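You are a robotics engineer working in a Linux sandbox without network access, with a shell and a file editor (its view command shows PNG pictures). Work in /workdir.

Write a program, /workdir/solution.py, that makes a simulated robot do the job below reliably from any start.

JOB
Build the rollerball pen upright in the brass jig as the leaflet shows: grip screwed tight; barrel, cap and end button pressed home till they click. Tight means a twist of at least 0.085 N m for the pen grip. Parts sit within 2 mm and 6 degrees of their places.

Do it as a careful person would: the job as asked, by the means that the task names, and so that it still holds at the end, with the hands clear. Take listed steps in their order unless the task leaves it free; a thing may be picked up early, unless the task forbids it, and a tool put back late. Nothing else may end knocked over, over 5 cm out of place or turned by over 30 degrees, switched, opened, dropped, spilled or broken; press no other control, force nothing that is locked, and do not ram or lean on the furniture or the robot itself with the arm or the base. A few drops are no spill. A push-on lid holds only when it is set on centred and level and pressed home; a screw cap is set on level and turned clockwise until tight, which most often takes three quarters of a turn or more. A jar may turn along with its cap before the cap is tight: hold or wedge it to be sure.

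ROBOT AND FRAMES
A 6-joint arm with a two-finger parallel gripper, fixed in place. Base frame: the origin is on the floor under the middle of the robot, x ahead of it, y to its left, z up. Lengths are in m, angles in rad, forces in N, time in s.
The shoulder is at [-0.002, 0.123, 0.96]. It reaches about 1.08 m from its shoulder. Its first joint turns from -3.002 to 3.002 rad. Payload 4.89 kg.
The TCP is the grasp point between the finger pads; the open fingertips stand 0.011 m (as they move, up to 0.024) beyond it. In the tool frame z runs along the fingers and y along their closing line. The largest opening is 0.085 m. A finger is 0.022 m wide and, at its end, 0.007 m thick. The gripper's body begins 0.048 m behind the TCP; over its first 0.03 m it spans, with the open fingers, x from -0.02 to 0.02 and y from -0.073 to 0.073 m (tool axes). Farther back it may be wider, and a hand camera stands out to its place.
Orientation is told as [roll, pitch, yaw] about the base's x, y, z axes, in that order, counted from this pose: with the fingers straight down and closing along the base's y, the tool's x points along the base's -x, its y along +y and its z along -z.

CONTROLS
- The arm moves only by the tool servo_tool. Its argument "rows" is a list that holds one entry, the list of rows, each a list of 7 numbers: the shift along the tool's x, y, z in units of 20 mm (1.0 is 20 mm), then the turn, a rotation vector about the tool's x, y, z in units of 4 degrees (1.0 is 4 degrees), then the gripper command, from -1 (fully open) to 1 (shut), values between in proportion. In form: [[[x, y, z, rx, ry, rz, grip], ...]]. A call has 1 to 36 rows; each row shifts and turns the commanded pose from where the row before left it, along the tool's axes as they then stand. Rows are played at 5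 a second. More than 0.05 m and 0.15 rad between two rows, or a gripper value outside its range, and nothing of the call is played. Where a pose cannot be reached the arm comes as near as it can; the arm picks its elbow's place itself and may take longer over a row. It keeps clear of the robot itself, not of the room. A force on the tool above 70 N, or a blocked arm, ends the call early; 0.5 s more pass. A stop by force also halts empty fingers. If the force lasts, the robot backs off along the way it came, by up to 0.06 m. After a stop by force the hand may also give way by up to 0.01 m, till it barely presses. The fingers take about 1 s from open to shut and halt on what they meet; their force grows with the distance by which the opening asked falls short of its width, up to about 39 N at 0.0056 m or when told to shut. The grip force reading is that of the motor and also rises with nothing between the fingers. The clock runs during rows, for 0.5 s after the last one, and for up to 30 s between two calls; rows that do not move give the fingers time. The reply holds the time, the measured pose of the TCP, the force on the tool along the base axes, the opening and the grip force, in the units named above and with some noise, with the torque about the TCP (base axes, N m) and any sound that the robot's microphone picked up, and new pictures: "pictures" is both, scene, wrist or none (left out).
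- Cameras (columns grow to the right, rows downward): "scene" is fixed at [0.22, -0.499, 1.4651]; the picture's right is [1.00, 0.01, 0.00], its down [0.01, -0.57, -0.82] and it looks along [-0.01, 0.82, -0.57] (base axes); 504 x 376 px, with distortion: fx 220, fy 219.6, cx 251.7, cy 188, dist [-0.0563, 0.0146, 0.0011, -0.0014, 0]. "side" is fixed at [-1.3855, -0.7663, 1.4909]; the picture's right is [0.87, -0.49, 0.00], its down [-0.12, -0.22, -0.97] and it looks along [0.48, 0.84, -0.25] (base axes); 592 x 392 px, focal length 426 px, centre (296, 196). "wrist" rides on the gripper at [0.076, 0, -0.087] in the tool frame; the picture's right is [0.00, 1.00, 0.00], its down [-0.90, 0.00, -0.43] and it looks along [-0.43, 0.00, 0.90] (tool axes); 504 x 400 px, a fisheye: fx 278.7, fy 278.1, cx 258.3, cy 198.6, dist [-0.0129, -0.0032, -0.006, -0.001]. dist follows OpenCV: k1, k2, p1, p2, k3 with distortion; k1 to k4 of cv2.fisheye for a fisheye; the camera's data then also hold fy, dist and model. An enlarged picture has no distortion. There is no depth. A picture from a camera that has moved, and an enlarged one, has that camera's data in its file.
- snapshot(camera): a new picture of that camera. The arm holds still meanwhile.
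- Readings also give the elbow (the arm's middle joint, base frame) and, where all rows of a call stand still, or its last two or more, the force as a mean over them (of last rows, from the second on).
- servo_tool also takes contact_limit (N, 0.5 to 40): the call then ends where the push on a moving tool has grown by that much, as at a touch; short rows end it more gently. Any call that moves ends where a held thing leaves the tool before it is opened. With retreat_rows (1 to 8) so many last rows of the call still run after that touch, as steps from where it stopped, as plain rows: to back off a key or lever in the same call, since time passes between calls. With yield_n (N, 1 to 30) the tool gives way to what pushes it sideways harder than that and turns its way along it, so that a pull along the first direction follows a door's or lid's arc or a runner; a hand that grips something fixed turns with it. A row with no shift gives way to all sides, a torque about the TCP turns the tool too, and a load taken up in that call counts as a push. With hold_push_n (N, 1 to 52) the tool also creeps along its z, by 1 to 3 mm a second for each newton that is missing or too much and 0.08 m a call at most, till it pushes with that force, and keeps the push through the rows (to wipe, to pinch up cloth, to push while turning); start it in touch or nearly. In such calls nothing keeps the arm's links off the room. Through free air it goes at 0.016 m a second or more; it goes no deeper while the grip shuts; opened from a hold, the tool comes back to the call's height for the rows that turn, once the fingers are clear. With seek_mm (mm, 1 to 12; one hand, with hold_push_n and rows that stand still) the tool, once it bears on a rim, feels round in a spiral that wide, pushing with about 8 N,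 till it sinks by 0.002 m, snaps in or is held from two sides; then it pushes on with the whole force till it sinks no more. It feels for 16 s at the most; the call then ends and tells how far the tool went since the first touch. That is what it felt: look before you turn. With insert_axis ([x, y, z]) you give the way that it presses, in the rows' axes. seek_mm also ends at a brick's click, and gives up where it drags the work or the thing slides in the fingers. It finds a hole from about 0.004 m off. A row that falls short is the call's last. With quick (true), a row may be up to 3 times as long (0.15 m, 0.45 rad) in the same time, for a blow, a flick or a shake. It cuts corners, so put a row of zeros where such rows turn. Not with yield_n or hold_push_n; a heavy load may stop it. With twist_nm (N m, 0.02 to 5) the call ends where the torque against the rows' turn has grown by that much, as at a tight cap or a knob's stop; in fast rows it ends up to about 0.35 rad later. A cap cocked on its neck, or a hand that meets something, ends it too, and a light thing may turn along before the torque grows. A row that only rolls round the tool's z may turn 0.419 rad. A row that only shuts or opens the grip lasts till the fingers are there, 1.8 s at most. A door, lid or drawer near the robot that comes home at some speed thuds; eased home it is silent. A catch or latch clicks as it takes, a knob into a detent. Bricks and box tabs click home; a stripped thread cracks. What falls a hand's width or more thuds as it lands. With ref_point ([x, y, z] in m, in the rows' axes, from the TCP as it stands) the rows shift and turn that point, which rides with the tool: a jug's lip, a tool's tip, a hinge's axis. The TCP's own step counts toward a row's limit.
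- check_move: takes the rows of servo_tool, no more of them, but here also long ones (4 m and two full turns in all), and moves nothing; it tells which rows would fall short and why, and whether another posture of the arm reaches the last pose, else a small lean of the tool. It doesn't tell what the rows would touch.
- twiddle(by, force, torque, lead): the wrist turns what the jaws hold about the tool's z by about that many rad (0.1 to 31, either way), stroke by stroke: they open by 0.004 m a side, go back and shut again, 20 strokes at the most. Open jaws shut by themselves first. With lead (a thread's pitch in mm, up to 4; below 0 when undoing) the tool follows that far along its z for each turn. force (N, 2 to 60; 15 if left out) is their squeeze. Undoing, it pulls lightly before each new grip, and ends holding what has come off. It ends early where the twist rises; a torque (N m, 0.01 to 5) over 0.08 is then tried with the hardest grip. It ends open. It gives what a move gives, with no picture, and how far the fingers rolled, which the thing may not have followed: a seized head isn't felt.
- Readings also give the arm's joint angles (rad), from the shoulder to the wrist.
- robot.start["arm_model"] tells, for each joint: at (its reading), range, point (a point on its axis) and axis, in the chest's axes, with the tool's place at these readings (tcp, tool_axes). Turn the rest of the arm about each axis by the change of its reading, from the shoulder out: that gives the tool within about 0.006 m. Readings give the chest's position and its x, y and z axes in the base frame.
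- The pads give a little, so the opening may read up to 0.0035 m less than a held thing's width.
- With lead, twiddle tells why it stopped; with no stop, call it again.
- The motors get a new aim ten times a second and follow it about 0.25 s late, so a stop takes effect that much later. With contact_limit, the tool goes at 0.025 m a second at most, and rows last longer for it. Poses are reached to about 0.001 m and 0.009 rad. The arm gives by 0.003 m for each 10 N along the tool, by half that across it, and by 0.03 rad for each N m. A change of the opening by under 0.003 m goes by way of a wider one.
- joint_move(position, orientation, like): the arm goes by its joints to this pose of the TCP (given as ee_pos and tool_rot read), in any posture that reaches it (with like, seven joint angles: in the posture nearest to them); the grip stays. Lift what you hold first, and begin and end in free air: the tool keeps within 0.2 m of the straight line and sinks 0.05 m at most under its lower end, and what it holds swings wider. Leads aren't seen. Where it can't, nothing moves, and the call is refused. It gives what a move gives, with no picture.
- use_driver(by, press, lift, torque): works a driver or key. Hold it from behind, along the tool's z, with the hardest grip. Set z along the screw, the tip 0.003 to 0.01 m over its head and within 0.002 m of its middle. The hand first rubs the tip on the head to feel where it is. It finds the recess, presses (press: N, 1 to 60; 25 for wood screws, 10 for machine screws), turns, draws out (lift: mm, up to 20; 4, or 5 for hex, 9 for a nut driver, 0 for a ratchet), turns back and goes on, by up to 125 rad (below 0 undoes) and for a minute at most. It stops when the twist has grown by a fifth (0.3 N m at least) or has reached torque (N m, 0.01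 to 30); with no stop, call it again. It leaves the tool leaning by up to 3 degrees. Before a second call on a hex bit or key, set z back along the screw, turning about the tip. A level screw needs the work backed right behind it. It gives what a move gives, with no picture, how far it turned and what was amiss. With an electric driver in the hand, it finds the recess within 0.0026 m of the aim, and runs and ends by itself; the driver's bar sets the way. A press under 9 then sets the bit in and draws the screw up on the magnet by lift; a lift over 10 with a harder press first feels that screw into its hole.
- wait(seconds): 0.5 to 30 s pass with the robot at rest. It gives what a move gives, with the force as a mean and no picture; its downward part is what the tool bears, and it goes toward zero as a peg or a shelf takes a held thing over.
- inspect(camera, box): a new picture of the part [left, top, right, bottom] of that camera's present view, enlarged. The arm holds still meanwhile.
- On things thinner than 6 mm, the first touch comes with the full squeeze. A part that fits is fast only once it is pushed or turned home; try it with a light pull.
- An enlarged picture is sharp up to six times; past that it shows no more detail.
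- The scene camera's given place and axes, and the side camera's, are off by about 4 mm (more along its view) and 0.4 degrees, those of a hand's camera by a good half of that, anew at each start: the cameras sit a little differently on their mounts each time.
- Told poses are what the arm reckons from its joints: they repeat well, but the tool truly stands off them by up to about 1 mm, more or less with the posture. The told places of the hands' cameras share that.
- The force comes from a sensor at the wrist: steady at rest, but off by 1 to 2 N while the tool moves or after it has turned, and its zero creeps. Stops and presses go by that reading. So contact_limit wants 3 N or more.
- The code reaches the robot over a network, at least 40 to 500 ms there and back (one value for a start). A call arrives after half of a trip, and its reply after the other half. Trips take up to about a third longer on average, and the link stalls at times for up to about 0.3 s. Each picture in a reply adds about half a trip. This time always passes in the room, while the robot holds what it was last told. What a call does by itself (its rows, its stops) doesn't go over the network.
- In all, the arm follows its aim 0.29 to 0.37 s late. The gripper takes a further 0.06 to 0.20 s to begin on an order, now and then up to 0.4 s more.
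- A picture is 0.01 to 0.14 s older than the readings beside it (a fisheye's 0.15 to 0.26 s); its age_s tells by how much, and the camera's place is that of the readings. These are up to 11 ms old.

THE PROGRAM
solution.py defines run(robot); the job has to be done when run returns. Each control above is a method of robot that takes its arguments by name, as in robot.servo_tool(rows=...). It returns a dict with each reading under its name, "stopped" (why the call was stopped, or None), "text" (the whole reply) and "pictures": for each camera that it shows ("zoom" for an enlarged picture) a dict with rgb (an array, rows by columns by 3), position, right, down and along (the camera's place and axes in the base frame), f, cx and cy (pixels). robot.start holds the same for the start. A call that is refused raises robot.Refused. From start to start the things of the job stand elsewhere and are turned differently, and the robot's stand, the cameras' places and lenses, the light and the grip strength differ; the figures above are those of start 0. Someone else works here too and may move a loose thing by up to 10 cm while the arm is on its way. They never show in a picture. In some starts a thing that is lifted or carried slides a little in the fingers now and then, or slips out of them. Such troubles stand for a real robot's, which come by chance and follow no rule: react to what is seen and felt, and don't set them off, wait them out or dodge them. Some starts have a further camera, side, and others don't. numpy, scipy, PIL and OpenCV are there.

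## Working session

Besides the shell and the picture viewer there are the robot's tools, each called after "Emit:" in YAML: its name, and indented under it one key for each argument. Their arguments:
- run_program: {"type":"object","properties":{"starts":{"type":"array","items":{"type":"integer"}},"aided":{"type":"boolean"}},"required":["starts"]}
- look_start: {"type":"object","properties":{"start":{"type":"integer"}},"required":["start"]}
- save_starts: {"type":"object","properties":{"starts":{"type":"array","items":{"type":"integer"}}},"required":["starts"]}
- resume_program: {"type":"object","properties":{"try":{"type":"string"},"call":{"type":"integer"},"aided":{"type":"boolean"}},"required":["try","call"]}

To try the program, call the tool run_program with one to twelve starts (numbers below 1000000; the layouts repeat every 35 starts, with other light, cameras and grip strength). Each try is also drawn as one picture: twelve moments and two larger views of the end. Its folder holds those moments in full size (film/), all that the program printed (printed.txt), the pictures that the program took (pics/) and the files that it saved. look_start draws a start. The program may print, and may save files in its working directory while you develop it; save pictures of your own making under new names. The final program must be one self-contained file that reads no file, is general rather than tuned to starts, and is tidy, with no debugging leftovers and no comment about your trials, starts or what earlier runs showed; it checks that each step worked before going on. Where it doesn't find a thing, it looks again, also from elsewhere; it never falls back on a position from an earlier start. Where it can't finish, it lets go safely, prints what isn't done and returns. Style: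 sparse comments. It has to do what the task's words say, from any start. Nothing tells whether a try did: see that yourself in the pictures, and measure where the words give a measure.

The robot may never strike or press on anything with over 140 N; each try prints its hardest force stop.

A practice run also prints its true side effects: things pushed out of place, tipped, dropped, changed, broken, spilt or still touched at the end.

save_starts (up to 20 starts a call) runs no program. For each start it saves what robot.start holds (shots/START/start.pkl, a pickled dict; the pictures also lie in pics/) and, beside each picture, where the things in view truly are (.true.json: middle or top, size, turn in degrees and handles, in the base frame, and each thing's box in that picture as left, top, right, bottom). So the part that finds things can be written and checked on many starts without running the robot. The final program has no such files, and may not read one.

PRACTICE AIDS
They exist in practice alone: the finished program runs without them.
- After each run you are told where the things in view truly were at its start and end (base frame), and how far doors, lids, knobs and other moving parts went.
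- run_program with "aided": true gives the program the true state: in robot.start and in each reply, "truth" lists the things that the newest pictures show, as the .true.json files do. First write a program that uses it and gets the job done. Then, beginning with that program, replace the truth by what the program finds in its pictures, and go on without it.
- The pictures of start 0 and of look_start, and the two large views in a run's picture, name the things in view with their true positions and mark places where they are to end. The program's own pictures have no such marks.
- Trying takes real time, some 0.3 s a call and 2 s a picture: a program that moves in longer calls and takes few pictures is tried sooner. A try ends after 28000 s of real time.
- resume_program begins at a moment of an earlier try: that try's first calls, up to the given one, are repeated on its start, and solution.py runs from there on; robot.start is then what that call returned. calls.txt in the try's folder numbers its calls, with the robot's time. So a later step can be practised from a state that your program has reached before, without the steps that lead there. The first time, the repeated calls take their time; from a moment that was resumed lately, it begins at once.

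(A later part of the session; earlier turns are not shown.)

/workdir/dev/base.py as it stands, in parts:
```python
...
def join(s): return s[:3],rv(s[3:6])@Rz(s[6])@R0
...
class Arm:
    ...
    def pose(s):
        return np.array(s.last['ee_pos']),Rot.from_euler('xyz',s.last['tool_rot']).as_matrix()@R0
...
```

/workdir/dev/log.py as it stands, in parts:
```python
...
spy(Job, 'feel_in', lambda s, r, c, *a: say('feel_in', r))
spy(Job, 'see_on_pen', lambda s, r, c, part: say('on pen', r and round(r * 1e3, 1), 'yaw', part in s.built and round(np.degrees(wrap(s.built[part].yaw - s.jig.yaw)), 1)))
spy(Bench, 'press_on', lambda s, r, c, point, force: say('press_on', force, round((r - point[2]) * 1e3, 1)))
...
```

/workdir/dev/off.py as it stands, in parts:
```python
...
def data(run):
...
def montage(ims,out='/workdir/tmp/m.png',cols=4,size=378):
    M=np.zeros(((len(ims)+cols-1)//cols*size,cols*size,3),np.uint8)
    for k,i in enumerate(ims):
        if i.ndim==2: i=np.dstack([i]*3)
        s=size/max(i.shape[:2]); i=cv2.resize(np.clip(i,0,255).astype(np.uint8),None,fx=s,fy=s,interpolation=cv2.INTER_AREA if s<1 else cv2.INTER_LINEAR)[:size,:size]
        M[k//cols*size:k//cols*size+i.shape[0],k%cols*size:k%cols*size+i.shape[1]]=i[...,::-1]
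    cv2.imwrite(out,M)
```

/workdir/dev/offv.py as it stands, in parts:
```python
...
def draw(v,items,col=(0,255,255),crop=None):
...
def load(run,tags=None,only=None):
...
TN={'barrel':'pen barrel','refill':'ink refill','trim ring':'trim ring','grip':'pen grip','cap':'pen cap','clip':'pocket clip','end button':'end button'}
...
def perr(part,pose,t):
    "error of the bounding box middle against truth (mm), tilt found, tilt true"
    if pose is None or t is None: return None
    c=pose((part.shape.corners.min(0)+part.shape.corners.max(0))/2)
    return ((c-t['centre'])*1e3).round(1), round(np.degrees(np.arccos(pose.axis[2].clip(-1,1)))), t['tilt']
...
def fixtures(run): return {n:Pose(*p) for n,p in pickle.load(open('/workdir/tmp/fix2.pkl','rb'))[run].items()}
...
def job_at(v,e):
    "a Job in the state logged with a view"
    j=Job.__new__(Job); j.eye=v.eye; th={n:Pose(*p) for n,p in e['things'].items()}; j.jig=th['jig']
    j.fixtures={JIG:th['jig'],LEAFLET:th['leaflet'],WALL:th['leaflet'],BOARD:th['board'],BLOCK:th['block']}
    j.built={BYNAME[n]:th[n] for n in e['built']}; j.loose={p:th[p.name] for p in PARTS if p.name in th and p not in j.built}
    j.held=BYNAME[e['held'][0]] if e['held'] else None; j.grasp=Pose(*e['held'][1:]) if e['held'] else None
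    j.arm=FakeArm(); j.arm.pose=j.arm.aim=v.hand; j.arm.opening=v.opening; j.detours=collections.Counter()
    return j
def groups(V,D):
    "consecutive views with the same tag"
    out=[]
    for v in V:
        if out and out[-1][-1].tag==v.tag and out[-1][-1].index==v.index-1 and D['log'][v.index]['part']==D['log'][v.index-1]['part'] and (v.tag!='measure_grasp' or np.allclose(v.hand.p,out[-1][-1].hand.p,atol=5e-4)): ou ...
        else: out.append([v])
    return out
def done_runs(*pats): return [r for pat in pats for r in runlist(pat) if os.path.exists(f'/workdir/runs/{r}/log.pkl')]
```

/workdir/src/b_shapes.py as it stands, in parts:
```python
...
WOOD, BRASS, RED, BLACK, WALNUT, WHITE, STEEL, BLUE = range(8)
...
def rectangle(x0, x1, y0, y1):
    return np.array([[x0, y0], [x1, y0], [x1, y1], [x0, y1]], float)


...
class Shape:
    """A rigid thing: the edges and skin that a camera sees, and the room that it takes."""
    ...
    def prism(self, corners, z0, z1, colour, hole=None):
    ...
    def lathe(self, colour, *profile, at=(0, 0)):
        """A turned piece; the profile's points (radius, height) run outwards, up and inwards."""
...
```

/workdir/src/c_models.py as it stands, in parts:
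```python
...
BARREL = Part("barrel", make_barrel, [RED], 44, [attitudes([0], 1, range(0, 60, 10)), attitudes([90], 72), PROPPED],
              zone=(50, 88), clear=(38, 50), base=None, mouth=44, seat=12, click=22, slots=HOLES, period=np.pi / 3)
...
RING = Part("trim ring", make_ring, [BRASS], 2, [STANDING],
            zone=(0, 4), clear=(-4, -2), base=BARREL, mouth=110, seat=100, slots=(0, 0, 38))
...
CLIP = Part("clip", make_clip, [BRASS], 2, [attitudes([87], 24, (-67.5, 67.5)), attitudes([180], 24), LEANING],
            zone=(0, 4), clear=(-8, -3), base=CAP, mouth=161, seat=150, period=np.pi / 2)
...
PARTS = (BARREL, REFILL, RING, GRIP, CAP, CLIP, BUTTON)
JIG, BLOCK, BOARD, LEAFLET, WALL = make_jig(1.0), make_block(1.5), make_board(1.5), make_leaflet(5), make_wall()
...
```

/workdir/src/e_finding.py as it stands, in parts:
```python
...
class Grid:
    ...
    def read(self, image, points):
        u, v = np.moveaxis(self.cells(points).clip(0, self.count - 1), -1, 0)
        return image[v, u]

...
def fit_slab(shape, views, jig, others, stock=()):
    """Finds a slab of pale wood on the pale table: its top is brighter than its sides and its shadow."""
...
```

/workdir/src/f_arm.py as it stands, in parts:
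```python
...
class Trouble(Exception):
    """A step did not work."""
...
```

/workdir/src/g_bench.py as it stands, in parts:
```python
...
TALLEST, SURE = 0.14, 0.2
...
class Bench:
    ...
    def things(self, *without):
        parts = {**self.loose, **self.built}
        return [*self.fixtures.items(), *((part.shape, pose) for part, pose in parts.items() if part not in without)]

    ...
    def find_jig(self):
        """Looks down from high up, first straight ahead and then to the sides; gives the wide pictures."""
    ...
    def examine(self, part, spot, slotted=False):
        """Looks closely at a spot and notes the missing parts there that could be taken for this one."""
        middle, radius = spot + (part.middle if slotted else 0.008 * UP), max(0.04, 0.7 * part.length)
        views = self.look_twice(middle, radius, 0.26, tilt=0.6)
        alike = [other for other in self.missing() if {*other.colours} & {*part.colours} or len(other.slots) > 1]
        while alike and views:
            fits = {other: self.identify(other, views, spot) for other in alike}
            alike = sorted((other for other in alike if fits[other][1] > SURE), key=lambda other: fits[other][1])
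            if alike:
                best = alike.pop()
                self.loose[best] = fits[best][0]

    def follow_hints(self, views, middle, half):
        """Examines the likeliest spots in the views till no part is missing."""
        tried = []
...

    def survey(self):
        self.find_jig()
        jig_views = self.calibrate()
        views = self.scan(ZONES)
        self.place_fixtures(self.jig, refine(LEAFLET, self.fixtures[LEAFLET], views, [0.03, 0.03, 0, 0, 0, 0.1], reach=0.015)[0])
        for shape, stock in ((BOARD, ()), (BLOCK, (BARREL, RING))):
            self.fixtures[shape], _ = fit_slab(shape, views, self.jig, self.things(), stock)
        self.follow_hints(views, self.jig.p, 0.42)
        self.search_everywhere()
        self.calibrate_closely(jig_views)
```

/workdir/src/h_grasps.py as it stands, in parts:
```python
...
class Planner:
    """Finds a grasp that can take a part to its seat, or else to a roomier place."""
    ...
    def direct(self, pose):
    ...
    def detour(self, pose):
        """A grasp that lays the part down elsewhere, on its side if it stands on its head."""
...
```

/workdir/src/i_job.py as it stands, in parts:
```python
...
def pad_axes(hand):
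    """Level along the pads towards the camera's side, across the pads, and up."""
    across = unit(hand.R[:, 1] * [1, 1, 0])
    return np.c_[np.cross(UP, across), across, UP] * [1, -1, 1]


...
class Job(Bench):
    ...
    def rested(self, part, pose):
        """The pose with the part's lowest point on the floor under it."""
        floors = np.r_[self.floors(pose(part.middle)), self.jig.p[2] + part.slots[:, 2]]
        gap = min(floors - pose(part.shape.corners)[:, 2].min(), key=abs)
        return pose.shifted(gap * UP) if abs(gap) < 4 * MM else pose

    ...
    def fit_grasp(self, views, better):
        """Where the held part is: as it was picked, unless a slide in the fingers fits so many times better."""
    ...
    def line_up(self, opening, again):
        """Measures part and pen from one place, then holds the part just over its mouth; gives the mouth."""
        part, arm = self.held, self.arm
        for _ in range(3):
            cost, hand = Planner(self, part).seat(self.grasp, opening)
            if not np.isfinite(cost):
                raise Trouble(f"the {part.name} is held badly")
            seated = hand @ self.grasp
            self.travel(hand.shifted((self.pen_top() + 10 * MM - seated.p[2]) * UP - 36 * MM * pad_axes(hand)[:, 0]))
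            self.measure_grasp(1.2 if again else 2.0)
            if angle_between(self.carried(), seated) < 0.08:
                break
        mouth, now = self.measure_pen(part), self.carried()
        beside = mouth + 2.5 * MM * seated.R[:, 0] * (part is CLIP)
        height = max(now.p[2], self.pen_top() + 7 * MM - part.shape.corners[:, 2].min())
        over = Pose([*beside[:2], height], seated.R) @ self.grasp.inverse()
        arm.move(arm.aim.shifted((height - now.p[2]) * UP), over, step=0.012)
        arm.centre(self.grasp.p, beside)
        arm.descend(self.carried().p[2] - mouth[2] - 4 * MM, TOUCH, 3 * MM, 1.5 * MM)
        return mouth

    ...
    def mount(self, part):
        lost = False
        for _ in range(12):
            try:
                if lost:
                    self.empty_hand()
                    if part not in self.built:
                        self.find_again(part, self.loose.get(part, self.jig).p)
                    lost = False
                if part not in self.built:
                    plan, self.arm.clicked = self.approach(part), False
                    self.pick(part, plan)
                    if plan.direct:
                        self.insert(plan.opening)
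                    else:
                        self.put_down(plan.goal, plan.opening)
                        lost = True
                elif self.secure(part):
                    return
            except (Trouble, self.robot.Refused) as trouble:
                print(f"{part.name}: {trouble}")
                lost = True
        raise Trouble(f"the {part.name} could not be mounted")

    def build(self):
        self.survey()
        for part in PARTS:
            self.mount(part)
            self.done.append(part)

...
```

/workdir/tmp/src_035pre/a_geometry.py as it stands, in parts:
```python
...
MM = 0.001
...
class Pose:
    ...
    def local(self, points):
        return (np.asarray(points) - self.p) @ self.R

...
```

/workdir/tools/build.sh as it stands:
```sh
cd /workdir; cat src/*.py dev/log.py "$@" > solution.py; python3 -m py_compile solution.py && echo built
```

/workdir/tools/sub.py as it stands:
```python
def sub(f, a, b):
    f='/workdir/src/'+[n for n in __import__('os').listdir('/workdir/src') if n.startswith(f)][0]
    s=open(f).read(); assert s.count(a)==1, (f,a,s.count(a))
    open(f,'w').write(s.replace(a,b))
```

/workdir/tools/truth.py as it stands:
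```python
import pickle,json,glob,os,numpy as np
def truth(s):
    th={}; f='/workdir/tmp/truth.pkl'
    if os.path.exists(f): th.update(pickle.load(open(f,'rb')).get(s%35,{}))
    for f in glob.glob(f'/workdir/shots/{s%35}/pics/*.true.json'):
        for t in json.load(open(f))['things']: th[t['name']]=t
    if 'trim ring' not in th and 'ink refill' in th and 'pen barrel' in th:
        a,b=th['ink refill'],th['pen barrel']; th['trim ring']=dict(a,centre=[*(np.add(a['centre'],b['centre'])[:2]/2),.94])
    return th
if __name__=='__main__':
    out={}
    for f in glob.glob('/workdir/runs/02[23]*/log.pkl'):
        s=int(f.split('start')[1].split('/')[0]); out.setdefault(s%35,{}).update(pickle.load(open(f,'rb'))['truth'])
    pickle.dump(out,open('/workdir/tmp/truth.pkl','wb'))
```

```bash
cd /workdir; export OMP_NUM_THREADS=1 OPENBLAS_NUM_THREADS=1; cat > tmp/p5.py <<'EOF'
exec(open('/workdir/dev/off.py').read()); exec(open('/workdir/dev/offv.py').read())
run='030_start167'
D=data(run); V,_=load(run,only=[68,69,70,71]); ev={n:s for n,c,s in D['events']}
j=job_at(V[0],ev['clip']); pose=j.loose[CLIP]
print('seen', j.jig.local(pose.p)*1e3, pose.R, perr(CLIP,pose,D['truth']['pocket clip']))
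j2=job_at(V[3],D['log'][71]); p2=j2.loose[CLIP]; print('later', j.jig.local(p2.p)*1e3,p2.R)
for p in (j.rested(CLIP,pose),j2.rested(CLIP,p2)):
    pl=Planner(j,CLIP); d=pl.direct(p); print('direct',d and d.score); d=pl.detour(p); print('detour',d and d.score)
print([ (i+1,e['tag']) for i,e in enumerate(D['log'][:45])])
montage([draw(v,[(CLIP.shape,pose)],crop=(pose.p,0.05)) for v in V[1:3]]+[draw(v,[(CLIP.shape,p2)],crop=(pose.p,0.05)) for v in V[1:3]])
EOF
python3 tmp/p5.py; grep examine runs/030_start167/say.txt | head -12
```

```text
seen [261.08 -38.24  14.08] [[-0.93 -0.13 -0.35]
 [ 0.37 -0.42 -0.83]
 [-0.05 -0.9   0.44]] (array([  8.8,   2.8, -19.2]), 64, 90)
later [261.1  -62.25  26.65] [[-0.32 -0.22 -0.92]
 [-0.75 -0.54  0.39]
 [-0.58  0.81  0.  ]]
direct None
detour None
direct -0.12347210801383345
detour -0.18130492135567564
[(1, 'find_jig'), (2, 'find_jig'), (3, 'confirm_jig'), (4, 'confirm_jig'), (5, 'confirm_jig'), (6, 'calibrate'), (7, 'calibrate'), (8, 'calibrate'), (9, 'calibrate'), (10, 'calibrate'), (11, 'calibrate'), (12, 'scan'), (13, 'scan'), (14, 'scan'), (15, 'scan'), (16, 'scan'), (17, 'scan'), (18, 'scan'), (19, 'scan'), (20, 'scan'), (21, 'scan'), (22, 'examine'), (23, 'examine'), (24, 'examine'), (25, 'examine'), (26, 'examine'), (27, 'examine'), (28, 'examine'), (29, 'examine'), (30, 'examine'), (31, 'examine'), (32, 'examine'), (33, 'examine'), (34, 'calibrate_closely'), (35, 'calibrate_closely'), (36, 'calibrate_closely'), (37, 'approach'), (38, 'measure_grasp'), (39, 'measure_grasp'), (40, 'measure_pen'), (41, 'see_on_pen'), (42, 'see_on_pen'), (43, 'approach'), (44, 'measure_grasp'), (45, 'measure_grasp')]
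[45 100s v23]  examine barrel [620.9 464.2 905.9] -> ['refill']
[49 108s v25]  examine barrel [702.7 551.9 905.9] -> ['barrel']
[53 118s v27]  examine trim ring [661.8 508.1 937.9] -> ['trim ring']
[57 127s v29]  examine cap [735.3 395.8 908.7] -> ['cap']
[61 137s v31]  examine grip [420.3 275.8 924.8] -> ['end button']
[65 146s v33]  examine grip [468.3 137.8 906.8] -> ['clip', 'grip']
[220 535s v64]   examine cap [593.9 373.6 909.9] -> ['cap']
[253 598s v71]   examine clip [450.5 164.  913.5] -> ['clip']
```

```bash
cd /workdir; export OMP_NUM_THREADS=1 OPENBLAS_NUM_THREADS=1; python3 - <<'EOF'
exec(open('/workdir/tools/sub.py').read())
sub('g','''            alike = sorted((other for other in alike if fits[other][1] > SURE), key=lambda other: fits[other][1])
            if alike:
                best = alike.pop()
                self.loose[best] = fits[best][0]
''','''            alike = sorted((other for other in alike if fits[other][1] > SURE), key=lambda other: fits[other][1])
            if alike:
                best = alike.pop()
                pose = fits[best][0]
                if np.linalg.norm((pose(best.rough.skin[:, :3]) - spot)[:, :2], axis=1).min() < 12 * MM:
                    self.loose[best] = pose
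''')
sub('g','''    def survey(self):
        self.find_jig()''','''    def survey(self):
        self.fixtures, self.loose, self.eye.error = {}, {}, np.zeros(6)
        self.find_jig()''')
sub('g','''            self.fixtures[shape], _ = fit_slab(shape, views, self.jig, self.things(), stock)
''','''            pose, quality = fit_slab(shape, views, self.jig, self.things(), stock)
            if quality < 0.02:
                raise Trouble("the parts block or the peg board was not found")
            self.fixtures[shape] = pose
''')
EOF
cat > tmp/s6.py <<'EOF'
exec(open('/workdir/dev/off.py').read()); exec(open('/workdir/dev/offv.py').read())
def one(run):
    V,D=load(run,tags=['scan']); V=V[:10]
    if not V: return run
    e=D['log'][V[0].index]; V[0].eye.error=e['error']; th={n:Pose(*p) for n,p in e['things'].items()}
    others=[(JIG,th['jig']),(LEAFLET,th['leaflet']),(WALL,th['leaflet'])]; out=[]; last={n:Pose(*p) for n,p in D['log'][-1]['things'].items()}
    for n,shape,stock in (('board',BOARD,()),('block',BLOCK,(BARREL,RING))):
        pose,q=fit_slab(shape,V,th['jig'],others,stock); others.append((shape,pose)); out.append(f"{n} {q:.3f} d {np.linalg.norm((pose.p-last[n].p)[:2])*1e3:.1f} at {th['leaflet'].local(pose.p)[:2]*1e3}")
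    return run+' '+' '.join(out)
with Pool(2) as P: print('\n'.join(P.map(one,done_runs('028*','030*'))))
EOF
python3 tmp/s6.py
```

```text
028_start140 board 0.360 d 0.2 at [ 217.64 -211.37] block 0.100 d 0.2 at [ -73.95 -328.96]
028_start142 board 0.321 d 0.6 at [ 176.46 -219.68] block 0.073 d 0.6 at [-214.72 -276.89]
028_start145 board 0.458 d 0.2 at [  97.37 -206.08] block 0.120 d 0.3 at [-181.   -228.56]
028_start152 board 0.373 d 0.1 at [ 185.74 -211.7 ] block 0.089 d 0.1 at [-109.57 -281.15]
028_start154 board 0.283 d 0.1 at [ 237.46 -215.88] block 0.071 d 0.1 at [ -90.49 -339.2 ]
028_start160 board 0.269 d 0.3 at [ 276.44 -328.09] block 0.058 d 1.2 at [ -91.42 -292.62]
028_start164 board 0.363 d 0.2 at [ 214.91 -261.2 ] block 0.134 d 0.2 at [ -64.8  -276.25]
028_start172 board 0.434 d 0.3 at [ 153.75 -247.26] block 0.108 d 0.3 at [-196.94 -359.66]
030_start144 board 0.443 d 0.1 at [ 179.34 -224.14] block 0.128 d 0.1 at [-221.01 -216.53]
030_start146
030_start148 board 0.413 d 0.2 at [ 130.54 -342.26] block 0.132 d 0.2 at [-137.93 -300.21]
030_start149 board 0.386 d 0.1 at [ 271.48 -315.1 ] block 0.145 d 0.1 at [ -63.44 -194.89]
030_start152 board 0.295 d 0.3 at [ 184.65 -212.91] block 0.066 d 0.4 at [-108.95 -280.47]
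030_start164 board 0.361 d 0.2 at [ 214.73 -260.91] block 0.131 d 0.2 at [ -64.91 -276.04]
030_start166 board 0.509 d 0.2 at [ 248.18 -242.54] block 0.156 d 0.2 at [-103.2  -279.96]
030_start167 board 0.244 d 0.1 at [ 185.72 -243.09] block 0.075 d 0.1 at [-140.15 -290.74]
```

```bash
cd /workdir; export OMP_NUM_THREADS=1 OPENBLAS_NUM_THREADS=1; cat > tmp/h8.py <<'EOF'
exec(open('/workdir/dev/off.py').read()); exec(open('/workdir/dev/offv.py').read())
def mk(kind):
    def make(pitch):
        pr={0:[(2.8,0),(8.7,.1),(8.7,3.9),(2.8,4)],1:[(2.8,0),(8.3,0),(8.8,.5),(8.8,3.5),(8.3,4),(2.8,4)],2:[(2.8,0),(8.4,0),(8.8,.6),(8.8,3.4),(8.4,4),(2.8,4)],3:[(2.8,0),(8.4,0.05),(8.8,2),(8.4,3.95),(2.8,4)]}[kind]
        return Shape(pitch).lathe(BRASS,*pr).prism(rectangle(9.8, 10.9, -2.45, 2.45), -34, 3.5, BRASS)
    return make(0.6),make(1.2)
def one(run):
    V,D=load(run,tags=['measure_grasp']); out=[]
    for g in groups(V,D):
        e=D['log'][g[0].index]
        if not e['held'] or e['held'][0]!='clip' or D['log'][g[0].index-1]['tag']!='approach': continue
        s=f"{run[4:]:9s} v{g[0].index+1}"
        for kind in range(4):
            CLIP.shape,CLIP.rough=mk(kind)
            j=job_at(g[0],e); pose,q=j.fit_grasp(g,2.0); r=perr(CLIP,pose,g[0].truth.get(TN['clip']))
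            s+=f" | {q:.2f} {r[0]@pad_axes(j.arm.pose) if r else None} {r and r[1]}/{r and r[2]}"
        out.append(s)
    return out
np.set_printoptions(precision=1)
with Pool(2) as P: print('\n'.join(sum(P.map(one,done_runs('028*','030*')),[])))
EOF
python3 tmp/h8.py
```

```text
start140  v76 | 0.51 [-1.6 -1.3  0.5] 1/0 | 0.50 [-1.5 -1.1  0.5] 0/0 | 0.54 [-1.5 -1.1  0.6] 0/0 | 0.55 [-1.5 -1.1  0.6] 0/0
start142  v70 | 0.66 [-0.2  0.1 -2.2] 1/1 | 0.66 [-0.1  0.1 -2.1] 1/1 | 0.63 [-0.1  0.2 -2.2] 1/1 | 0.61 [-0.1  0.1 -2.2] 1/1
start145  v76 | 0.42 [ 3.6  2.4 -1.1] 20/9 | 0.38 [-1.3  1.7 -0.4] 9/9 | 0.37 [-0.6  1.7  0. ] 9/9 | 0.38 [-0.8  1.7 -0.1] 9/9
start145  v86 | 0.33 [-0.7  1.5 -0.7] 1/1 | 0.32 [-0.8  1.5 -0.8] 0/1 | 0.34 [-0.7  1.5 -0.8] 0/1 | 0.35 [-0.7  1.5 -0.7] 0/1
start152  v73 | 0.69 [ 2.6 -0.4 -5. ] 3/2 | 0.61 [ 2.8 -0.3 -5. ] 3/2 | 0.51 [ 2.8  0.4 -4.7] 0/2 | 0.51 [ 2.7  0.4 -4.7] 0/2
start154  v73 | 0.33 [-0.6  0.2  0. ] 1/1 | 0.34 [-0.5  0.1  0. ] 1/1 | 0.33 [-0.6  0.2  0. ] 1/1 | 0.35 [-0.5  0.1  0. ] 1/1
start160  v80 | 0.61 [ 1.2  0.  -3.2] 0/2 | 0.55 [ 1.2 -0.2 -3.1] 1/2 | 0.57 [ 1.1 -0.1 -2.8] 1/2 | 0.58 [ 1.3 -0.  -2.9] 1/2
start172  v73 | 0.53 [-2.2  0.  -0.6] 2/3 | 0.57 [-2.1  0.2 -0.6] 2/3 | 0.57 [-2.1  0.2 -0.6] 2/3 | 0.53 [-2.   0.3 -0.6] 2/3
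start144  v120 | 0.27 [-10.8   1.   -1.1] 9/37 | 0.24 [-11.2   1.2  -1.5] 9/37 | 0.28 [-11.2   1.3  -1.7] 9/37 | 0.28 [-11.4   1.5  -2.2] 9/37
start144  v140 | 0.26 [-1.9 -0.5  1.9] 1/1 | 0.24 [-1.8 -0.6  1.8] 1/1 | 0.27 [-2.  -0.6  1.9] 1/1 | 0.27 [-2.  -0.6  1.9] 1/1
start148  v73 | 0.16 [-0.4 -0.   1.5] 2/3 | 0.14 [-0.5 -0.1  1.4] 2/3 | 0.15 [-0.7 -0.2  1.4] 2/3 | 0.17 [-0.8 -0.1  1.4] 2/3
start149  v70 | 0.41 [ 1.6 -0.5 -0.4] 1/1 | 0.42 [ 1.6 -0.7 -0.3] 1/1 | 0.40 [ 1.5 -0.6 -0.3] 1/1 | 0.40 [ 1.6 -0.7 -0.3] 1/1
start152  v70 | 0.64 [2.9 1.  1.7] 3/9 | 0.49 [2.6 1.8 1.9] 0/9 | 0.66 [2.8 0.8 1.9] 3/9 | 0.69 [2.9 0.9 1.9] 3/9
start164  v71 | 0.23 [2.2 1.8 2.5] 1/8 | 0.23 [2.2 1.8 2.5] 1/8 | 0.24 [2.  1.7 2.6] 2/8 | 0.24 [2.  1.7 2.6] 1/8
start164  v86 | 0.90 [ 1.2 -0.2  0.6] 1/1 | 0.87 [ 1.1 -0.2  0.8] 1/1 | 0.94 [ 1.2 -0.2  0.8] 1/1 | 0.95 [ 1.2 -0.2  0.8] 1/1
start166  v73 | 0.41 [ 2.5 -0.3  2. ] 0/4 | 0.47 [ 2.6 -0.2  2.1] 0/4 | 0.48 [ 2.6 -0.2  2.1] 0/4 | 0.53 [ 2.5 -0.2  2.2] 0/4
start166  v79 | 0.45 [0.3 0.7 1.4] 1/4 | 0.48 [0.1 0.9 1.5] 2/4 | 0.47 [-0.1  1.1  1.4] 2/4 | 0.49 [0.1 0.8 1.7] 1/4
start167  v73 | 0.44 [-1.1  0.7  0.6] 1/2 | 0.42 [-1.1  0.7  0.5] 1/2 | 0.46 [-1.   0.6  0.5] 1/2 | 0.45 [-1.   0.6  0.5] 1/2
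```

```bash
cd /workdir; python3 - <<'EOF'
exec(open('/workdir/tools/sub.py').read())
sub('i','''        self.survey()
        for part in PARTS:''','''        for _ in range(3):
            try:
                self.survey()
                break
            except (Trouble, self.robot.Refused) as trouble:
                print(f"survey: {trouble}")
        else:
            raise Trouble("the bench could not be surveyed")
        for part in PARTS:''')
sub('i','''        lost = False
        for _ in range(12):''','''        lost = False
        for _ in range(20):''')
EOF
sed -i "s/lambda s, r, c, part: say('on pen'/lambda s, r, c, part, *a: say('on pen'/" dev/log.py
grep -n "on pen" dev/log.py | cut -c1-120; bash tools/build.sh
```

```text
75:spy(Job, 'see_on_pen', lambda s, r, c, part, *a: say('on pen', r and round(r * 1e3, 1), 'yaw', part in s.built and ro
built
```

Emit:
run_program:
  starts: [144,146,150,151,153,155,156,157]
  aided: true

```text
start 144: the program ran to its end; ended at 1225 s after 472 calls; force stops 0; side effects: none; picture: runs/035_start144/film.png
truly, at the start (base frame, m): ink refill middle [0.745, 0.381, 0.967], turned -130.0 degrees; pen barrel middle [0.823, 0.473, 0.955], turned -130.0 degrees; pen grip middle [0.549, 0.318, 0.915], turned -12.0 degrees; pen cap middle [0.693, 0.253, 0.928], turned 41.0 degrees; end button middle [0.566, 0.363, 0.907], turned 169.0 degrees
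truly, at the end (base frame, m): pocket clip middle [0.624, 0.286, 1.035], turned -138.0 degrees; pen barrel middle [0.626, 0.286, 0.961], turned -139.0 degrees; pen cap middle [0.626, 0.286, 1.033], turned 42.0 degrees; end button middle [0.626, 0.286, 1.061], turned 148.0 degrees; leaflet middle [0.776, 0.115, 1.033], turned -136.0 degrees; peg board middle [0.492, 0.153, 0.934], turned -138.0 degrees; pen parts block middle [0.784, 0.428, 0.922], turned -130.0 degrees; top drawer middle [0.619, 0.3, 0.779], slid to 0.0 (shut 0.0, open 0.475)
truly, parts that move: top drawer slides from 0 (shut) to 475 (open) mm: 0 at the start, 0 to 0 on the way, 0 at the end; second drawer slides from 0 (shut) to 475 (open) mm: 0 at the start, 0 to 0 on the way, 0 at the end; third drawer slides from 0 (shut) to 475 (open) mm: 0 at the start, 0 to 0 on the way, 0 at the end
clip: the way is blocked
clip: the way is blocked
clip: a move ended early (stopped in row 24: the held thing left the tool; the commanded pose is now the measured one)

start 146: the program ran to its end; ended at 1101 s after 492 calls; force stops 0; side effects: none; picture: runs/035_start146/film.png
truly, at the start (base frame, m): ink refill middle [0.84, 0.303, 0.967], turned -140.0 degrees; pocket clip middle [0.616, 0.057, 0.925], turned 0.0 degrees; pen barrel middle [0.932, 0.38, 0.955], turned -140.0 degrees; pen grip middle [0.604, 0.09, 0.933], turned -21.0 degrees; pen cap middle [0.671, 0.264, 0.928], turned 142.0 degrees; end button middle [0.46, 0.193, 0.907], turned 169.0 degrees; peg board middle [0.616, 0.063, 0.934], turned -139.0 degrees; leaflet middle [0.862, 0.051, 1.033], turned -135.0 degrees
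truly, at the end (base frame, m): ink refill middle [0.697, 0.216, 0.978], turned -152.0 degrees; pocket clip middle [0.696, 0.216, 1.035], turned -136.0 degrees; pen barrel middle [0.697, 0.216, 0.961], turned -135.0 degrees; pen grip middle [0.697, 0.217, 1.019], turned -30.0 degrees; pen cap middle [0.697, 0.217, 1.033], turned 171.0 degrees; end button middle [0.697, 0.218, 1.061], turned 170.0 degrees; leaflet middle [0.862, 0.051, 1.033], turned -135.0 degrees; peg board middle [0.616, 0.063, 0.934], turned -139.0 degrees; pen parts block middle [0.886, 0.341, 0.922], turned -140.0 degrees; top drawer middle [0.689, 0.23, 0.779], slid to 0.0 (shut 0.0, open 0.475)
truly, parts that move: top drawer slides from 0 (shut) to 475 (open) mm: 0 at the start, 0 to 0 on the way, 0 at the end; second drawer slides from 0 (shut) to 475 (open) mm: 0 at the start, 0 to 0 on the way, 0 at the end; third drawer slides from 0 (shut) to 475 (open) mm: 0 at the start, 0 to 0 on the way, 0 at the end

start 150: the program ran to its end; ended at 918 s after 341 calls; force stops 0; side effects: none; picture: runs/035_start150/film.png
truly, at the start (base frame, m): ink refill middle [0.701, 0.425, 0.967], turned -99.0 degrees; trim ring middle [0.71, 0.485, 0.94], turned -99.0 degrees; pocket clip middle [0.582, 0.18, 0.925], turned -3.0 degrees; pen barrel middle [0.72, 0.544, 0.955], turned -99.0 degrees; pen cap middle [0.607, 0.23, 0.946], turned -88.0 degrees; end button middle [0.548, 0.34, 0.907], turned 179.0 degrees; peg board middle [0.548, 0.187, 0.934], turned -147.0 degrees; leaflet middle [0.845, 0.114, 1.033], turned -138.0 degrees
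truly, at the end (base frame, m): ink refill middle [0.697, 0.287, 0.977], turned -129.0 degrees; pocket clip middle [0.696, 0.286, 1.035], turned -136.0 degrees; pen barrel middle [0.697, 0.287, 0.961], turned -139.0 degrees; pen cap middle [0.697, 0.287, 1.033], turned -110.0 degrees; end button middle [0.697, 0.287, 1.061], turned -178.0 degrees; pen parts block middle [0.71, 0.485, 0.922], turned -99.0 degrees; leaflet middle [0.845, 0.114, 1.033], turned -138.0 degrees; peg board middle [0.548, 0.187, 0.934], turned -147.0 degrees; top drawer middle [0.689, 0.301, 0.779], slid to 0.0 (shut 0.0, open 0.475)
truly, parts that move: top drawer slides from 0 (shut) to 475 (open) mm: 0 at the start, 0 to 0 on the way, 0 at the end; second drawer slides from 0 (shut) to 475 (open) mm: 0 at the start, 0 to 0 on the way, 0 at the end

start 151: the program ran to its end; ended at 830 s after 353 calls; force stops 0; side effects: none; picture: runs/035_start151/film.png
truly, at the start (base frame, m): ink refill middle [0.689, 0.414, 0.967], turned -149.0 degrees; trim ring middle [0.74, 0.445, 0.94], turned -149.0 degrees; pocket clip middle [0.47, 0.195, 0.926], turned 109.0 degrees; pen barrel middle [0.792, 0.475, 0.955], turned -149.0 degrees; pen grip middle [0.385, 0.167, 0.933], turned 94.0 degrees; pen cap middle [0.412, 0.222, 0.946], turned 122.0 degrees; end button middle [0.609, 0.043, 0.907], turned -13.0 degrees; peg board middle [0.447, 0.211, 0.934], turned -135.0 degrees
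truly, at the end (base frame, m): ink refill middle [0.66, 0.251, 0.977], turned -175.0 degrees; pocket clip middle [0.659, 0.25, 1.035], turned -133.0 degrees; pen barrel middle [0.661, 0.251, 0.961], turned -139.0 degrees; pen cap middle [0.661, 0.251, 1.033], turned 119.0 degrees; end button middle [0.661, 0.251, 1.061], turned 41.0 degrees; leaflet middle [0.841, 0.217, 1.033], turned -130.0 degrees; pen parts block middle [0.74, 0.445, 0.922], turned -149.0 degrees; peg board middle [0.447, 0.211, 0.934], turned -135.0 degrees; top drawer middle [0.654, 0.265, 0.779], slid to 0.0 (shut 0.0, open 0.475)
truly, parts that move: top drawer slides from 0 (shut) to 475 (open) mm: 0 at the start, 0 to 0 on the way, 0 at the end; second drawer slides from 0 (shut) to 475 (open) mm: 0 at the start, 0 to 0 on the way, 0 at the end

start 153: the program ran to its end; ended at 857 s after 372 calls; force stops 0; side effects: none; picture: runs/035_start153/film.png
truly, at the start (base frame, m): ink refill middle [0.67, 0.261, 0.967], turned -129.0 degrees; trim ring middle [0.708, 0.308, 0.94], turned -129.0 degrees; pocket clip middle [0.535, -0.032, 0.926], turned -26.0 degrees; pen barrel middle [0.745, 0.355, 0.955], turned -129.0 degrees; pen grip middle [0.493, 0.01, 0.933], turned 141.0 degrees; pen cap middle [0.568, 0.201, 0.928], turned 78.0 degrees; end button middle [0.675, 0.082, 0.907], turned 6.0 degrees; peg board middle [0.562, 0.016, 0.934], turned -128.0 degrees
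truly, at the end (base frame, m): ink refill middle [0.696, 0.145, 0.977], turned -140.0 degrees; pocket clip middle [0.695, 0.144, 1.035], turned -135.0 degrees; pen barrel middle [0.696, 0.145, 0.961], turned -140.0 degrees; pen cap middle [0.696, 0.145, 1.033], turned 82.0 degrees; end button middle [0.696, 0.145, 1.061], turned 34.0 degrees; pen parts block middle [0.708, 0.308, 0.922], turned -129.0 degrees; leaflet middle [0.885, 0.045, 1.033], turned -137.0 degrees; peg board middle [0.562, 0.016, 0.934], turned -128.0 degrees; top drawer middle [0.689, 0.159, 0.779], slid to 0.0 (shut 0.0, open 0.475)
truly, parts that move: top drawer slides from 0 (shut) to 475 (open) mm: 0 at the start, 0 to 0 on the way, 0 at the end; second drawer slides from 0 (shut) to 475 (open) mm: 0 at the start, 0 to 0 on the way, 0 at the end; third drawer slides from 0 (shut) to 475 (open) mm: 0 at the start, 0 to 0 on the way, 0 at the end

start 155: the program ran to its end; ended at 8895 s after 6198 calls; force stops 0; side effects: none; picture: runs/035_start155/film.png
truly, at the start (base frame, m): ink refill middle [0.784, 0.418, 0.967], turned -152.0 degrees; pocket clip middle [0.544, 0.176, 0.925], turned 27.0 degrees; pen barrel middle [0.89, 0.473, 0.955], turned -152.0 degrees; pen grip middle [0.457, 0.315, 0.915], turned 180.0 degrees; pen cap middle [0.639, 0.335, 0.94], turned -56.0 degrees; end button middle [0.465, 0.274, 0.907], turned -28.0 degrees; peg board middle [0.536, 0.206, 0.934], turned -137.0 degrees; leaflet middle [0.79, 0.145, 1.033], turned -137.0 degrees
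truly, at the end (base frame, m): ink refill middle [0.659, 0.321, 0.998], turned -77.0 degrees; trim ring middle [0.658, 0.321, 1.023], turned 180.0 degrees; pocket clip middle [0.544, 0.176, 0.925], turned 27.0 degrees; pen barrel middle [0.659, 0.321, 0.982], turned -135.0 degrees; pen grip middle [0.718, 0.393, 0.915], turned -93.0 degrees; pen cap middle [0.639, 0.335, 0.94], turned -56.0 degrees; end button middle [0.465, 0.274, 0.907], turned -28.0 degrees; pen parts block middle [0.837, 0.445, 0.922], turned -152.0 degrees; leaflet middle [0.79, 0.145, 1.033], turned -137.0 degrees; top drawer middle [0.654, 0.336, 0.779], slid to 0.0 (shut 0.0, open 0.475); peg board middle [0.536, 0.206, 0.934], turned -137.0 degrees; second drawer middle [0.654, 0.336, 0.635], slid to 0.0 (shut 0.0, open 0.475); stamp case lid middle [0.948, 0.742, 0.922], turned -45.0 degrees
truly, parts that move: top drawer slides from 0 (shut) to 475 (open) mm: 0 at the start, 0 to 0 on the way, 0 at the end; second drawer slides from 0 (shut) to 475 (open) mm: 0 at the start, 0 to 0 on the way, 0 at the end; third drawer slides from 0 (shut) to 475 (open) mm: 0 at the start, 0 to 0 on the way, 0 at the end
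grip: the grip does not go in
grip: the grip does not go in
grip: the grip does not go in
grip: the grip does not go in
grip: the grip does not go in
grip: the grip does not go in
grip: the grip does not go in
grip: the grip does not go in
grip: the grip does not go in
grip: the grip does not go in
grip: the grip does not go in
grip: the grip does not go in
grip: the grip does not go in
grip: the grip does not go in
grip: the grip does not go in
grip: the grip does not go in
grip: the grip does not go in
grip: the grip does not go in
grip: the grip does not go in
grip: the grip does not go in
Stopped: the grip could not be mounted. Not done: grip, cap, clip, end button

start 156: the program ran to its end; ended at 741 s after 299 calls; force stops 0; side effects: none; picture: runs/035_start156/film.png
truly, at the start (base frame, m): ink refill middle [0.767, 0.371, 0.967], turned -145.0 degrees; pocket clip middle [0.475, 0.164, 0.925], turned 27.0 degrees; pen barrel middle [0.865, 0.441, 0.955], turned -145.0 degrees; pen grip middle [0.658, 0.312, 0.915], turned 58.0 degrees; pen cap middle [0.694, 0.083, 0.928], turned -155.0 degrees; peg board middle [0.532, 0.166, 0.934], turned -152.0 degrees
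truly, at the end (base frame, m): ink refill middle [0.696, 0.216, 0.977], turned -156.0 degrees; pocket clip middle [0.696, 0.215, 1.035], turned -134.0 degrees; pen barrel middle [0.696, 0.216, 0.961], turned -138.0 degrees; pen cap middle [0.696, 0.216, 1.033], turned -146.0 degrees; end button middle [0.696, 0.216, 1.061], turned 148.0 degrees; leaflet middle [0.818, 0.009, 1.033], turned -132.0 degrees; peg board middle [0.532, 0.166, 0.934], turned -152.0 degrees; pen parts block middle [0.816, 0.406, 0.922], turned -145.0 degrees; top drawer middle [0.69, 0.23, 0.779], slid to 0.0 (shut 0.0, open 0.475)
truly, parts that move: top drawer slides from 0 (shut) to 475 (open) mm: 0 at the start, 0 to 0 on the way, 0 at the end; second drawer slides from 0 (shut) to 475 (open) mm: 0 at the start, 0 to 0 on the way, 0 at the end; third drawer slides from 0 (shut) to 475 (open) mm: 0 at the start, 0 to 0 on the way, 0 at the end

start 157: the program ran to its end; ended at 946 s after 418 calls; force stops 0; side effects: none; picture: runs/035_start157/film.png
truly, at the start (base frame, m): ink refill middle [0.694, 0.429, 0.967], turned -134.0 degrees; pocket clip middle [0.423, 0.19, 0.925], turned 51.0 degrees; pen barrel middle [0.776, 0.516, 0.955], turned -134.0 degrees; pen grip middle [0.576, 0.412, 0.915], turned 137.0 degrees; pen cap middle [0.546, 0.353, 0.928], turned 121.0 degrees; end button middle [0.59, 0.457, 0.907], turned -77.0 degrees; peg board middle [0.439, 0.261, 0.934], turned -98.0 degrees; leaflet middle [0.774, 0.231, 1.033], turned -134.0 degrees; top drawer middle [0.619, 0.301, 0.779], slid to 0.0 (shut 0.0, open 0.475)
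truly, at the end (base frame, m): pocket clip middle [0.492, 0.239, 0.911], turned 26.0 degrees; pen barrel middle [0.626, 0.287, 0.961], turned -138.0 degrees; pen cap middle [0.625, 0.286, 1.033], turned 107.0 degrees; end button middle [0.59, 0.457, 0.907], turned -77.0 degrees; peg board middle [0.439, 0.261, 0.934], turned -98.0 degrees; leaflet middle [0.774, 0.231, 1.033], turned -134.0 degrees; top drawer middle [0.619, 0.301, 0.779], slid to 0.0 (shut 0.0, open 0.475); pen parts block middle [0.735, 0.472, 0.922], turned -134.0 degrees
truly, parts that move: top drawer slides from 0 (shut) to 475 (open) mm: 0 at the start, 0 to 0 on the way, 0 at the end; second drawer slides from 0 (shut) to 475 (open) mm: 0 at the start, 0 to 0 on the way, 0 at the end
clip: a move ended early (stopped in row 3: the held thing left the tool; the commanded pose is now the measured one)
clip: the clip cannot be reached
clip: the clip cannot be reached
clip: the clip cannot be reached
clip: the clip cannot be reached
clip: the clip cannot be reached
clip: the clip cannot be reached
clip: the clip cannot be reached
clip: the clip cannot be reached
clip: the clip cannot be reached
clip: the clip cannot be reached
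clip: the clip cannot be reached
clip: the clip cannot be reached
clip: the clip cannot be reached
clip: the clip cannot be reached
clip: the clip cannot be reached
clip: the clip cannot be reached
clip: the clip cannot be reached
Stopped: the clip could not be mounted. Not done: clip, end button
```

```bash
cd /workdir; python3 tools/rep.py 035 6 | cut -c1-220; echo; sed -n '/== barrel/,/== grip/p' runs/035_start155/say.txt | cut -c1-200 | head -70
```

```text
## 035_start144 (L4) ok [472 1225s v115] end cpu 82 blocks {'barrel': 3, 'grip': 1, 'clip': 2} turns 1
    253 679s v69 clip: put_down
    276 733s v72 clip: put_down
    292 776s v76 clip: fit fit_grasp q 0.6 moved [-0.7 -0.8 -6.5] turn [ -3.2 2.8 -45.1] err [-2.5 -2.5 -5.5] tilt 4/4
    297 789s v76 clip: put_down
    324 866s v83 clip: put_down
    341 904s v86 clip: * servo_tool stopped in row 24: the held thing left the tool; the commanded pose is now the measured one [1.2, -1.9, 4.3]
    ... 4 more
## 035_start146 (L6) ok [492 1101s v92] end cpu 76 blocks {'barrel': 2, 'grip': 1, 'clip': 34} turns 1
    252 675s v71 clip: put_down
    270 714s v75 clip: fit fit_grasp q 0.19 moved [-0.2 0.3 0.1] turn [ 0.7 -0.1 -46.2] err [-0.7 0.9 1.4] tilt 1/9
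    270 714s v75 clip: fit fit_grasp q 0.24 moved [-1.2 2.2 -4.6] turn [ 3.6 -4.2 -13.6] err [-0.5 3. -3.3] tilt 6/9
    272 717s v76 clip: fit fit_grasp q 0.18 moved [-0.1 0.6 -0.1] turn [ 0.2 0.2 14.8] err [-1.5 1.2 1.1] tilt 0/9
    341 816s v78 clip: feel_in False
    411 940s v80 clip: feel_in False
    ... 1 more
## 035_start150 (L10) ok [341 918s v87] end cpu 68 blocks {'clip': 1} turns 2
    247 698s v69 clip: put_down
    264 739s v73 clip: fit fit_grasp q 0.66 moved [ 1.9 -0.1 -2.7] turn [-14. 1.1 -11.3] err [ 0.1 -5.3 -3.4] tilt 14/0
## 035_start151 (L11) ok [353 830s v86] end cpu 71 blocks {'barrel': 1, 'grip': 1, 'clip': 5} turns 1
    252 623s v69 clip: put_down
    270 659s v73 clip: fit fit_grasp q 0.6 moved [-0.2 -0.5 -2.8] turn [-1.7 -0. -8.4] err [ 0. -1.5 -3.3] tilt 2/3
## 035_start153 (L13) ok [372 856s v95] end cpu 74 blocks {'barrel': 4, 'grip': 1, 'clip': 1} turns 2
    70 166s v35 survey: !! MOVED end button [0.675, 0.082, 0.907] [0.704, 0.071, 0.907] 0 0 last seen 69
    255 619s v69 clip: put_down
    271 658s v73 clip: fit fit_grasp q 0.63 moved [ 0.1 -1.4 -3.1] turn [ -3.1 -1.5 -48.1] err [-1.5 -3.4 -4.2] tilt 3/2
    325 766s v84 button: fit approach q 0.0 moved [-0.6 0.1 -0. ] turn [-0. -0. 0.] err [-30.5 9.3 -0.9] tilt 1/0
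## 035_start155 (L15) FAIL [6198 8895s v276] end cpu 169 blocks {'barrel': 20, 'grip': 1198} turns 0
    167 338s v42 barrel: feel_in False
    302 585s v61 grip: push_home RAISED short
    375 699s v63 grip: feel_in False
    447 810s v65 grip: feel_in False
    524 927s v67 grip: feel_in False
    530 940s v67 grip: put_down
    ... 152 more
## 035_start156 (L16) ok [299 741s v82] end cpu 62 blocks {'barrel': 1, 'grip': 1, 'clip': 1} turns 1
## 035_start157 (L17) FAIL [418 946s v116] end cpu 97 blocks {'grip': 1, 'clip': 6} turns 0
    248 627s v69 clip: put_down
    266 665s v73 clip: fit fit_grasp q 0.5 moved [ 0.5 -3.1 -5.9] turn [-1.9 2.8 -1.3] err [ 0. -3.4 -4.4] tilt 3/10
    266 665s v73 clip: fit fit_grasp q 0.52 moved [ 0.1 -1.7 -3.1] turn [ 3.3 0.2 -6.9] err [-0. -4.2 -7.5] tilt 4/10
    296 712s v74 clip: * servo_tool heard: thud stopped in row 3: the held thing left the tool; the commanded pose is now the measured one [-0.3, 0.1, 0.1]
    296 712s v74 clip: MOVE RAISED a move ended early (stopped in row 3: the held thing left th goal [ 630. 306.4 1076.7] lean -51 roll -34 easy True miss [ 0.1 -0.5 0.3] 0 q [ 29.1 44.7 
    296 712s v74 clip: feel_in RAISED Trouble('a move ended early (stopped in row 3: the held thing left the tool; the commanded pose is now the measured one)')
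    ... 19 more

[84 200s v38] == barrel
[84 200s v38]  plan direct 0.82 lean 27 -> 27 open 22.5
[87 207s v39]   fit approach q 0.64 moved [ 1.4  0.1 -0. ] turn [ 0.1  0.2 -0.3] err [ 1.5 -1.4 -0.8] tilt 0/0
[92 217s v39]  picked w 14.1 miss [ 0.5 -0.  -0.3]
[96 224s v41]   fit fit_grasp q 0.61 moved [-0.  -0.3  0.1] turn [ 0.1 -0.7 -0.1] err [ 2.  -0.3 -1.6] tilt 1/2
[96 224s v41]   fit fit_grasp q 0.64 moved [-1.3 -0.7  0.9] turn [ 0.4 -1.6 -0.2] err [ 0.7 -0.6 -0.8] tilt 2/2
[96 224s v41]   fit fit_grasp q 0.65 moved [-0.3 -0.1  0.2] turn [ 0.1 -0.2 -0.1] err [ 0.4 -0.7 -0.6] tilt 2/2
[97 224s v42]   pen off [-0.9 -0.5]
[101 234s v42]    descend 4.3 3.5 free foot [-0.4 -0.7 48.1] F [0.3, 0.3, -0.5]
[103 239s v42]     descend 9.0 3.5 met foot [-0.7 -0.5 42.5] F [-0.1, 0.3, 0.2]
[108 247s v42]     descend 6.0 3.5 met foot [-1.5 -1.1 43.4] F [0.2, 0.3, 0.2]
[113 255s v42]     descend 7.0 3.5 met foot [-0.5 -0.3 42.5] F [0.8, 0.5, -0.3]
[118 263s v42]     descend 5.6 3.5 met foot [-0.7 -0.2 42.7] F [0.6, 0.8, 0.6]
[123 270s v42]     descend 6.4 3.5 met foot [-0.9 -0.1 42.7] F [0.5, 0.2, 0.4]
[128 278s v42]     descend 6.8 3.5 met foot [-1.1  0.1 43. ] F [1.2, -1.4, 0.9]
[131 283s v42]     descend 6.4 3.5 met foot [-1.4 -0.5 43.3] F [0.6, 1.4, 0.1]
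[136 291s v42]     descend 7.0 3.5 met foot [-0.5 -0.4 42.5] F [0.8, 0.7, 0.7]
[141 299s v42]     descend 6.1 3.5 met foot [-0.7 -0.4 42.6] F [1.0, -0.1, 1.0]
[146 307s v42]     descend 6.5 3.5 met foot [-0.2 -0.4 42.3] F [0.9, 0.6, 0.8]
[150 313s v42]     descend 5.6 3.5 met foot [-0.5 -0.9 42.9] F [0.4, 0.6, 1.0]
[155 320s v42]     descend 6.5 3.5 met foot [-1.1 -0.5 42.9] F [0.8, 0.5, 0.6]
[160 328s v42]     descend 6.6 3.5 met foot [-2.7 -0.8 43.9] F [-0.5, -0.8, 0.3]
[165 336s v42]     descend 6.9 3.5 met foot [-2.7 -0.4 43.8] F [-0.8, 0.1, 0.8]
[167 338s v42]  feel_in False
[171 342s v44]   fit fit_grasp q 0.62 moved [-0.7 -0.3 -0.4] turn [ 0.  -0.4 -0.1] err [ 1.3 -1.  -0.9] tilt 1/1
[171 342s v44]   fit fit_grasp q 0.64 moved [-1.5 -0.6 -0. ] turn [ 0.2 -1.   0.3] err [ 0.5 -1.2 -0.5] tilt 1/1
[171 342s v44]   fit fit_grasp q 0.65 moved [-0.4 -0.1  0.3] turn [ 0.1 -0.2 -0.2] err [ 0.1 -1.3 -0.2] tilt 1/1
[172 342s v45]   pen off [-0.6 -0.4]
[177 355s v45]    descend 5.5 3.5 free foot [-0.7 -1.2 48.4] F [0.4, 0.1, 0.6]
[181 362s v45]     descend 9.7 3.5 met foot [-0.4 -0.3 42.2] F [0.9, 0.9, 0.4]
[184 367s v45]     descend 6.3 3.5 met foot [-0.1 -0.3 42.1] F [-0.2, 0.7, 1.0]
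[189 375s v45]     descend 5.8 3.5 met foot [-0.9 -0.6 43. ] F [1.2, -0.1, 1.0]
[193 381s v45]     descend 6.7 3.5 met foot [-1.   0.1 43.3] F [0.7, 0.5, 1.0]
[198 390s v45]     descend 6.9 3.5 met foot [ 0.6 -0.3 41.6] F [0.5, 0.1, -0.1]
[201 394s v45]     descend 5.2 3.5 met foot [ 0.9 -0.2 41.4] F [0.5, -0.2, -0.1]
[206 402s v45]     descend 5.5 3.5 free foot [ 0.5 -0.3 39.4] F [0.2, -0.3, 0.2]
[206 402s v45]  feel_in True
[207 407s v45]       * servo_tool heard: snap None [-0.6, 0.3, 19.1]
[207 407s v45]     descend 37.4 22 free foot [ 0.8  0.2 14.5] F [-0.6, 0.3, 19.1]
[215 420s v47]    fit see_on_pen q 0.54 moved [-0.5 -0.5  0.6] turn [ 0.  -0.8  0.2] err [-0.5 -1.8 -0.3] tilt 1/1
[215 420s v47]  on pen 0.6 yaw 0.2
[215 420s v47] == refill
[215 420s v47]  plan direct 0.93 lean 0 -> 1 open 14.9
[218 426s v48]   fit approach q 0.98 moved [ 0.4  0.3 -0. ] turn [ 0.3  0.1 -0. ] err [ 0.2 -1.5 -0.4] tilt 0/0
[223 437s v48]  picked w 6.1 miss [ 0.5 -0.2  0.5]
[227 441s v50]   fit fit_grasp q 0.6 moved [ 0.2 -0.1  0. ] turn [ 0.1  0.  -0. ] err [ 0.4 -1.2 -0. ] tilt 0/0
[227 441s v50]   fit fit_grasp q 0.6 moved [ 0.6 -0.  -0.5] turn [ 0.1  0.2 -0. ] err [ 0.8 -1.1 -0.6] tilt 0/0
[227 441s v50]   fit fit_grasp q 0.6 moved [ 0.3  0.1 -0.5] turn [-0.   0.1 -0. ] err [ 1.1 -1.1 -1.1] tilt 0/0
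[228 441s v51]   pen off [-1.3 -0.7]
[230 448s v51]    descend 6.4 3.5 free foot [ -1.6  -0.7 114.5] F [-0.7, 0.2, -0.4]
[231 451s v51]     descend 9.5 3.5 free foot [ -1.   -0.3 104.9] F [0.7, 0.2, -0.1]
[231 451s v51]  feel_in True
[232 459s v51]     descend 91.8 4.5 met foot [-1.  -1.4 16.8] F [0.7, -0.2, 0.9]
[239 470s v53]    fit see_on_pen q 0.45 moved [-1.4 -1.6  0.6] turn [-0.1 -0.7  0. ] err [-0.4 -2.   0.2] tilt 1/1
[239 470s v53]  on pen 0.6 yaw 0.0
[239 470s v53] == trim ring
[239 470s v53]  plan direct 0.56 lean 9 -> 10 open 24.4
[242 477s v54]   fit approach q 0.84 moved [0.2 0.5 0. ] turn [-0.3 -0.2  0.1] err [ 0.4 -0.4 -0.7] tilt 1/0
[247 486s v54]  picked w 16.3 miss [-0.3  0.3  0.7]
[250 490s v55]   fit fit_grasp q 0.77 moved [-0.  -0.1  0.4] turn [ 0.2 -0.6  0. ] err [ 0.5 -0.4  0.1] tilt 1/2
[250 490s v55]   fit fit_grasp q 0.76 moved [ 0.1 -0.   0.2] turn [ 1.  -2.7  0. ] err [ 0.6 -0.4 -0.1] tilt 3/2
[250 490s v55]   fit fit_grasp q 0.77 moved [ 0.2  0.1 -0.2] turn [ 0.1 -0.5  0. ] err [ 0.8 -0.3 -0.3] tilt 4/2
[251 490s v56]   pen off [-1.2 -0.8]
[256 501s v56]    descend 34.5 3.5 free foot [ -1.2  -0.1 114.4] F [0.1, 0.6, 0.1]
[260 509s v56]     descend 9.2 3.5 free foot [ -1.4  -1.  105.9] F [0.4, 0.2, 0.3]
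[260 509s v56]  feel_in True
[261 512s v56]     descend 8.8 4.5 met foot [ -1.3  -0.9 100.8] F [0.8, -0.5, -0.4]
[268 524s v58]    fit see_on_pen q 0.7 moved [-1.5 -1.1  0.9] turn [ 0.5  0.6 -0. ] err [-0.4 -1.5  0. ] tilt 1/1
[268 524s v58]  on pen 0.9 yaw -0.0
[268 524s v58] == grip
```

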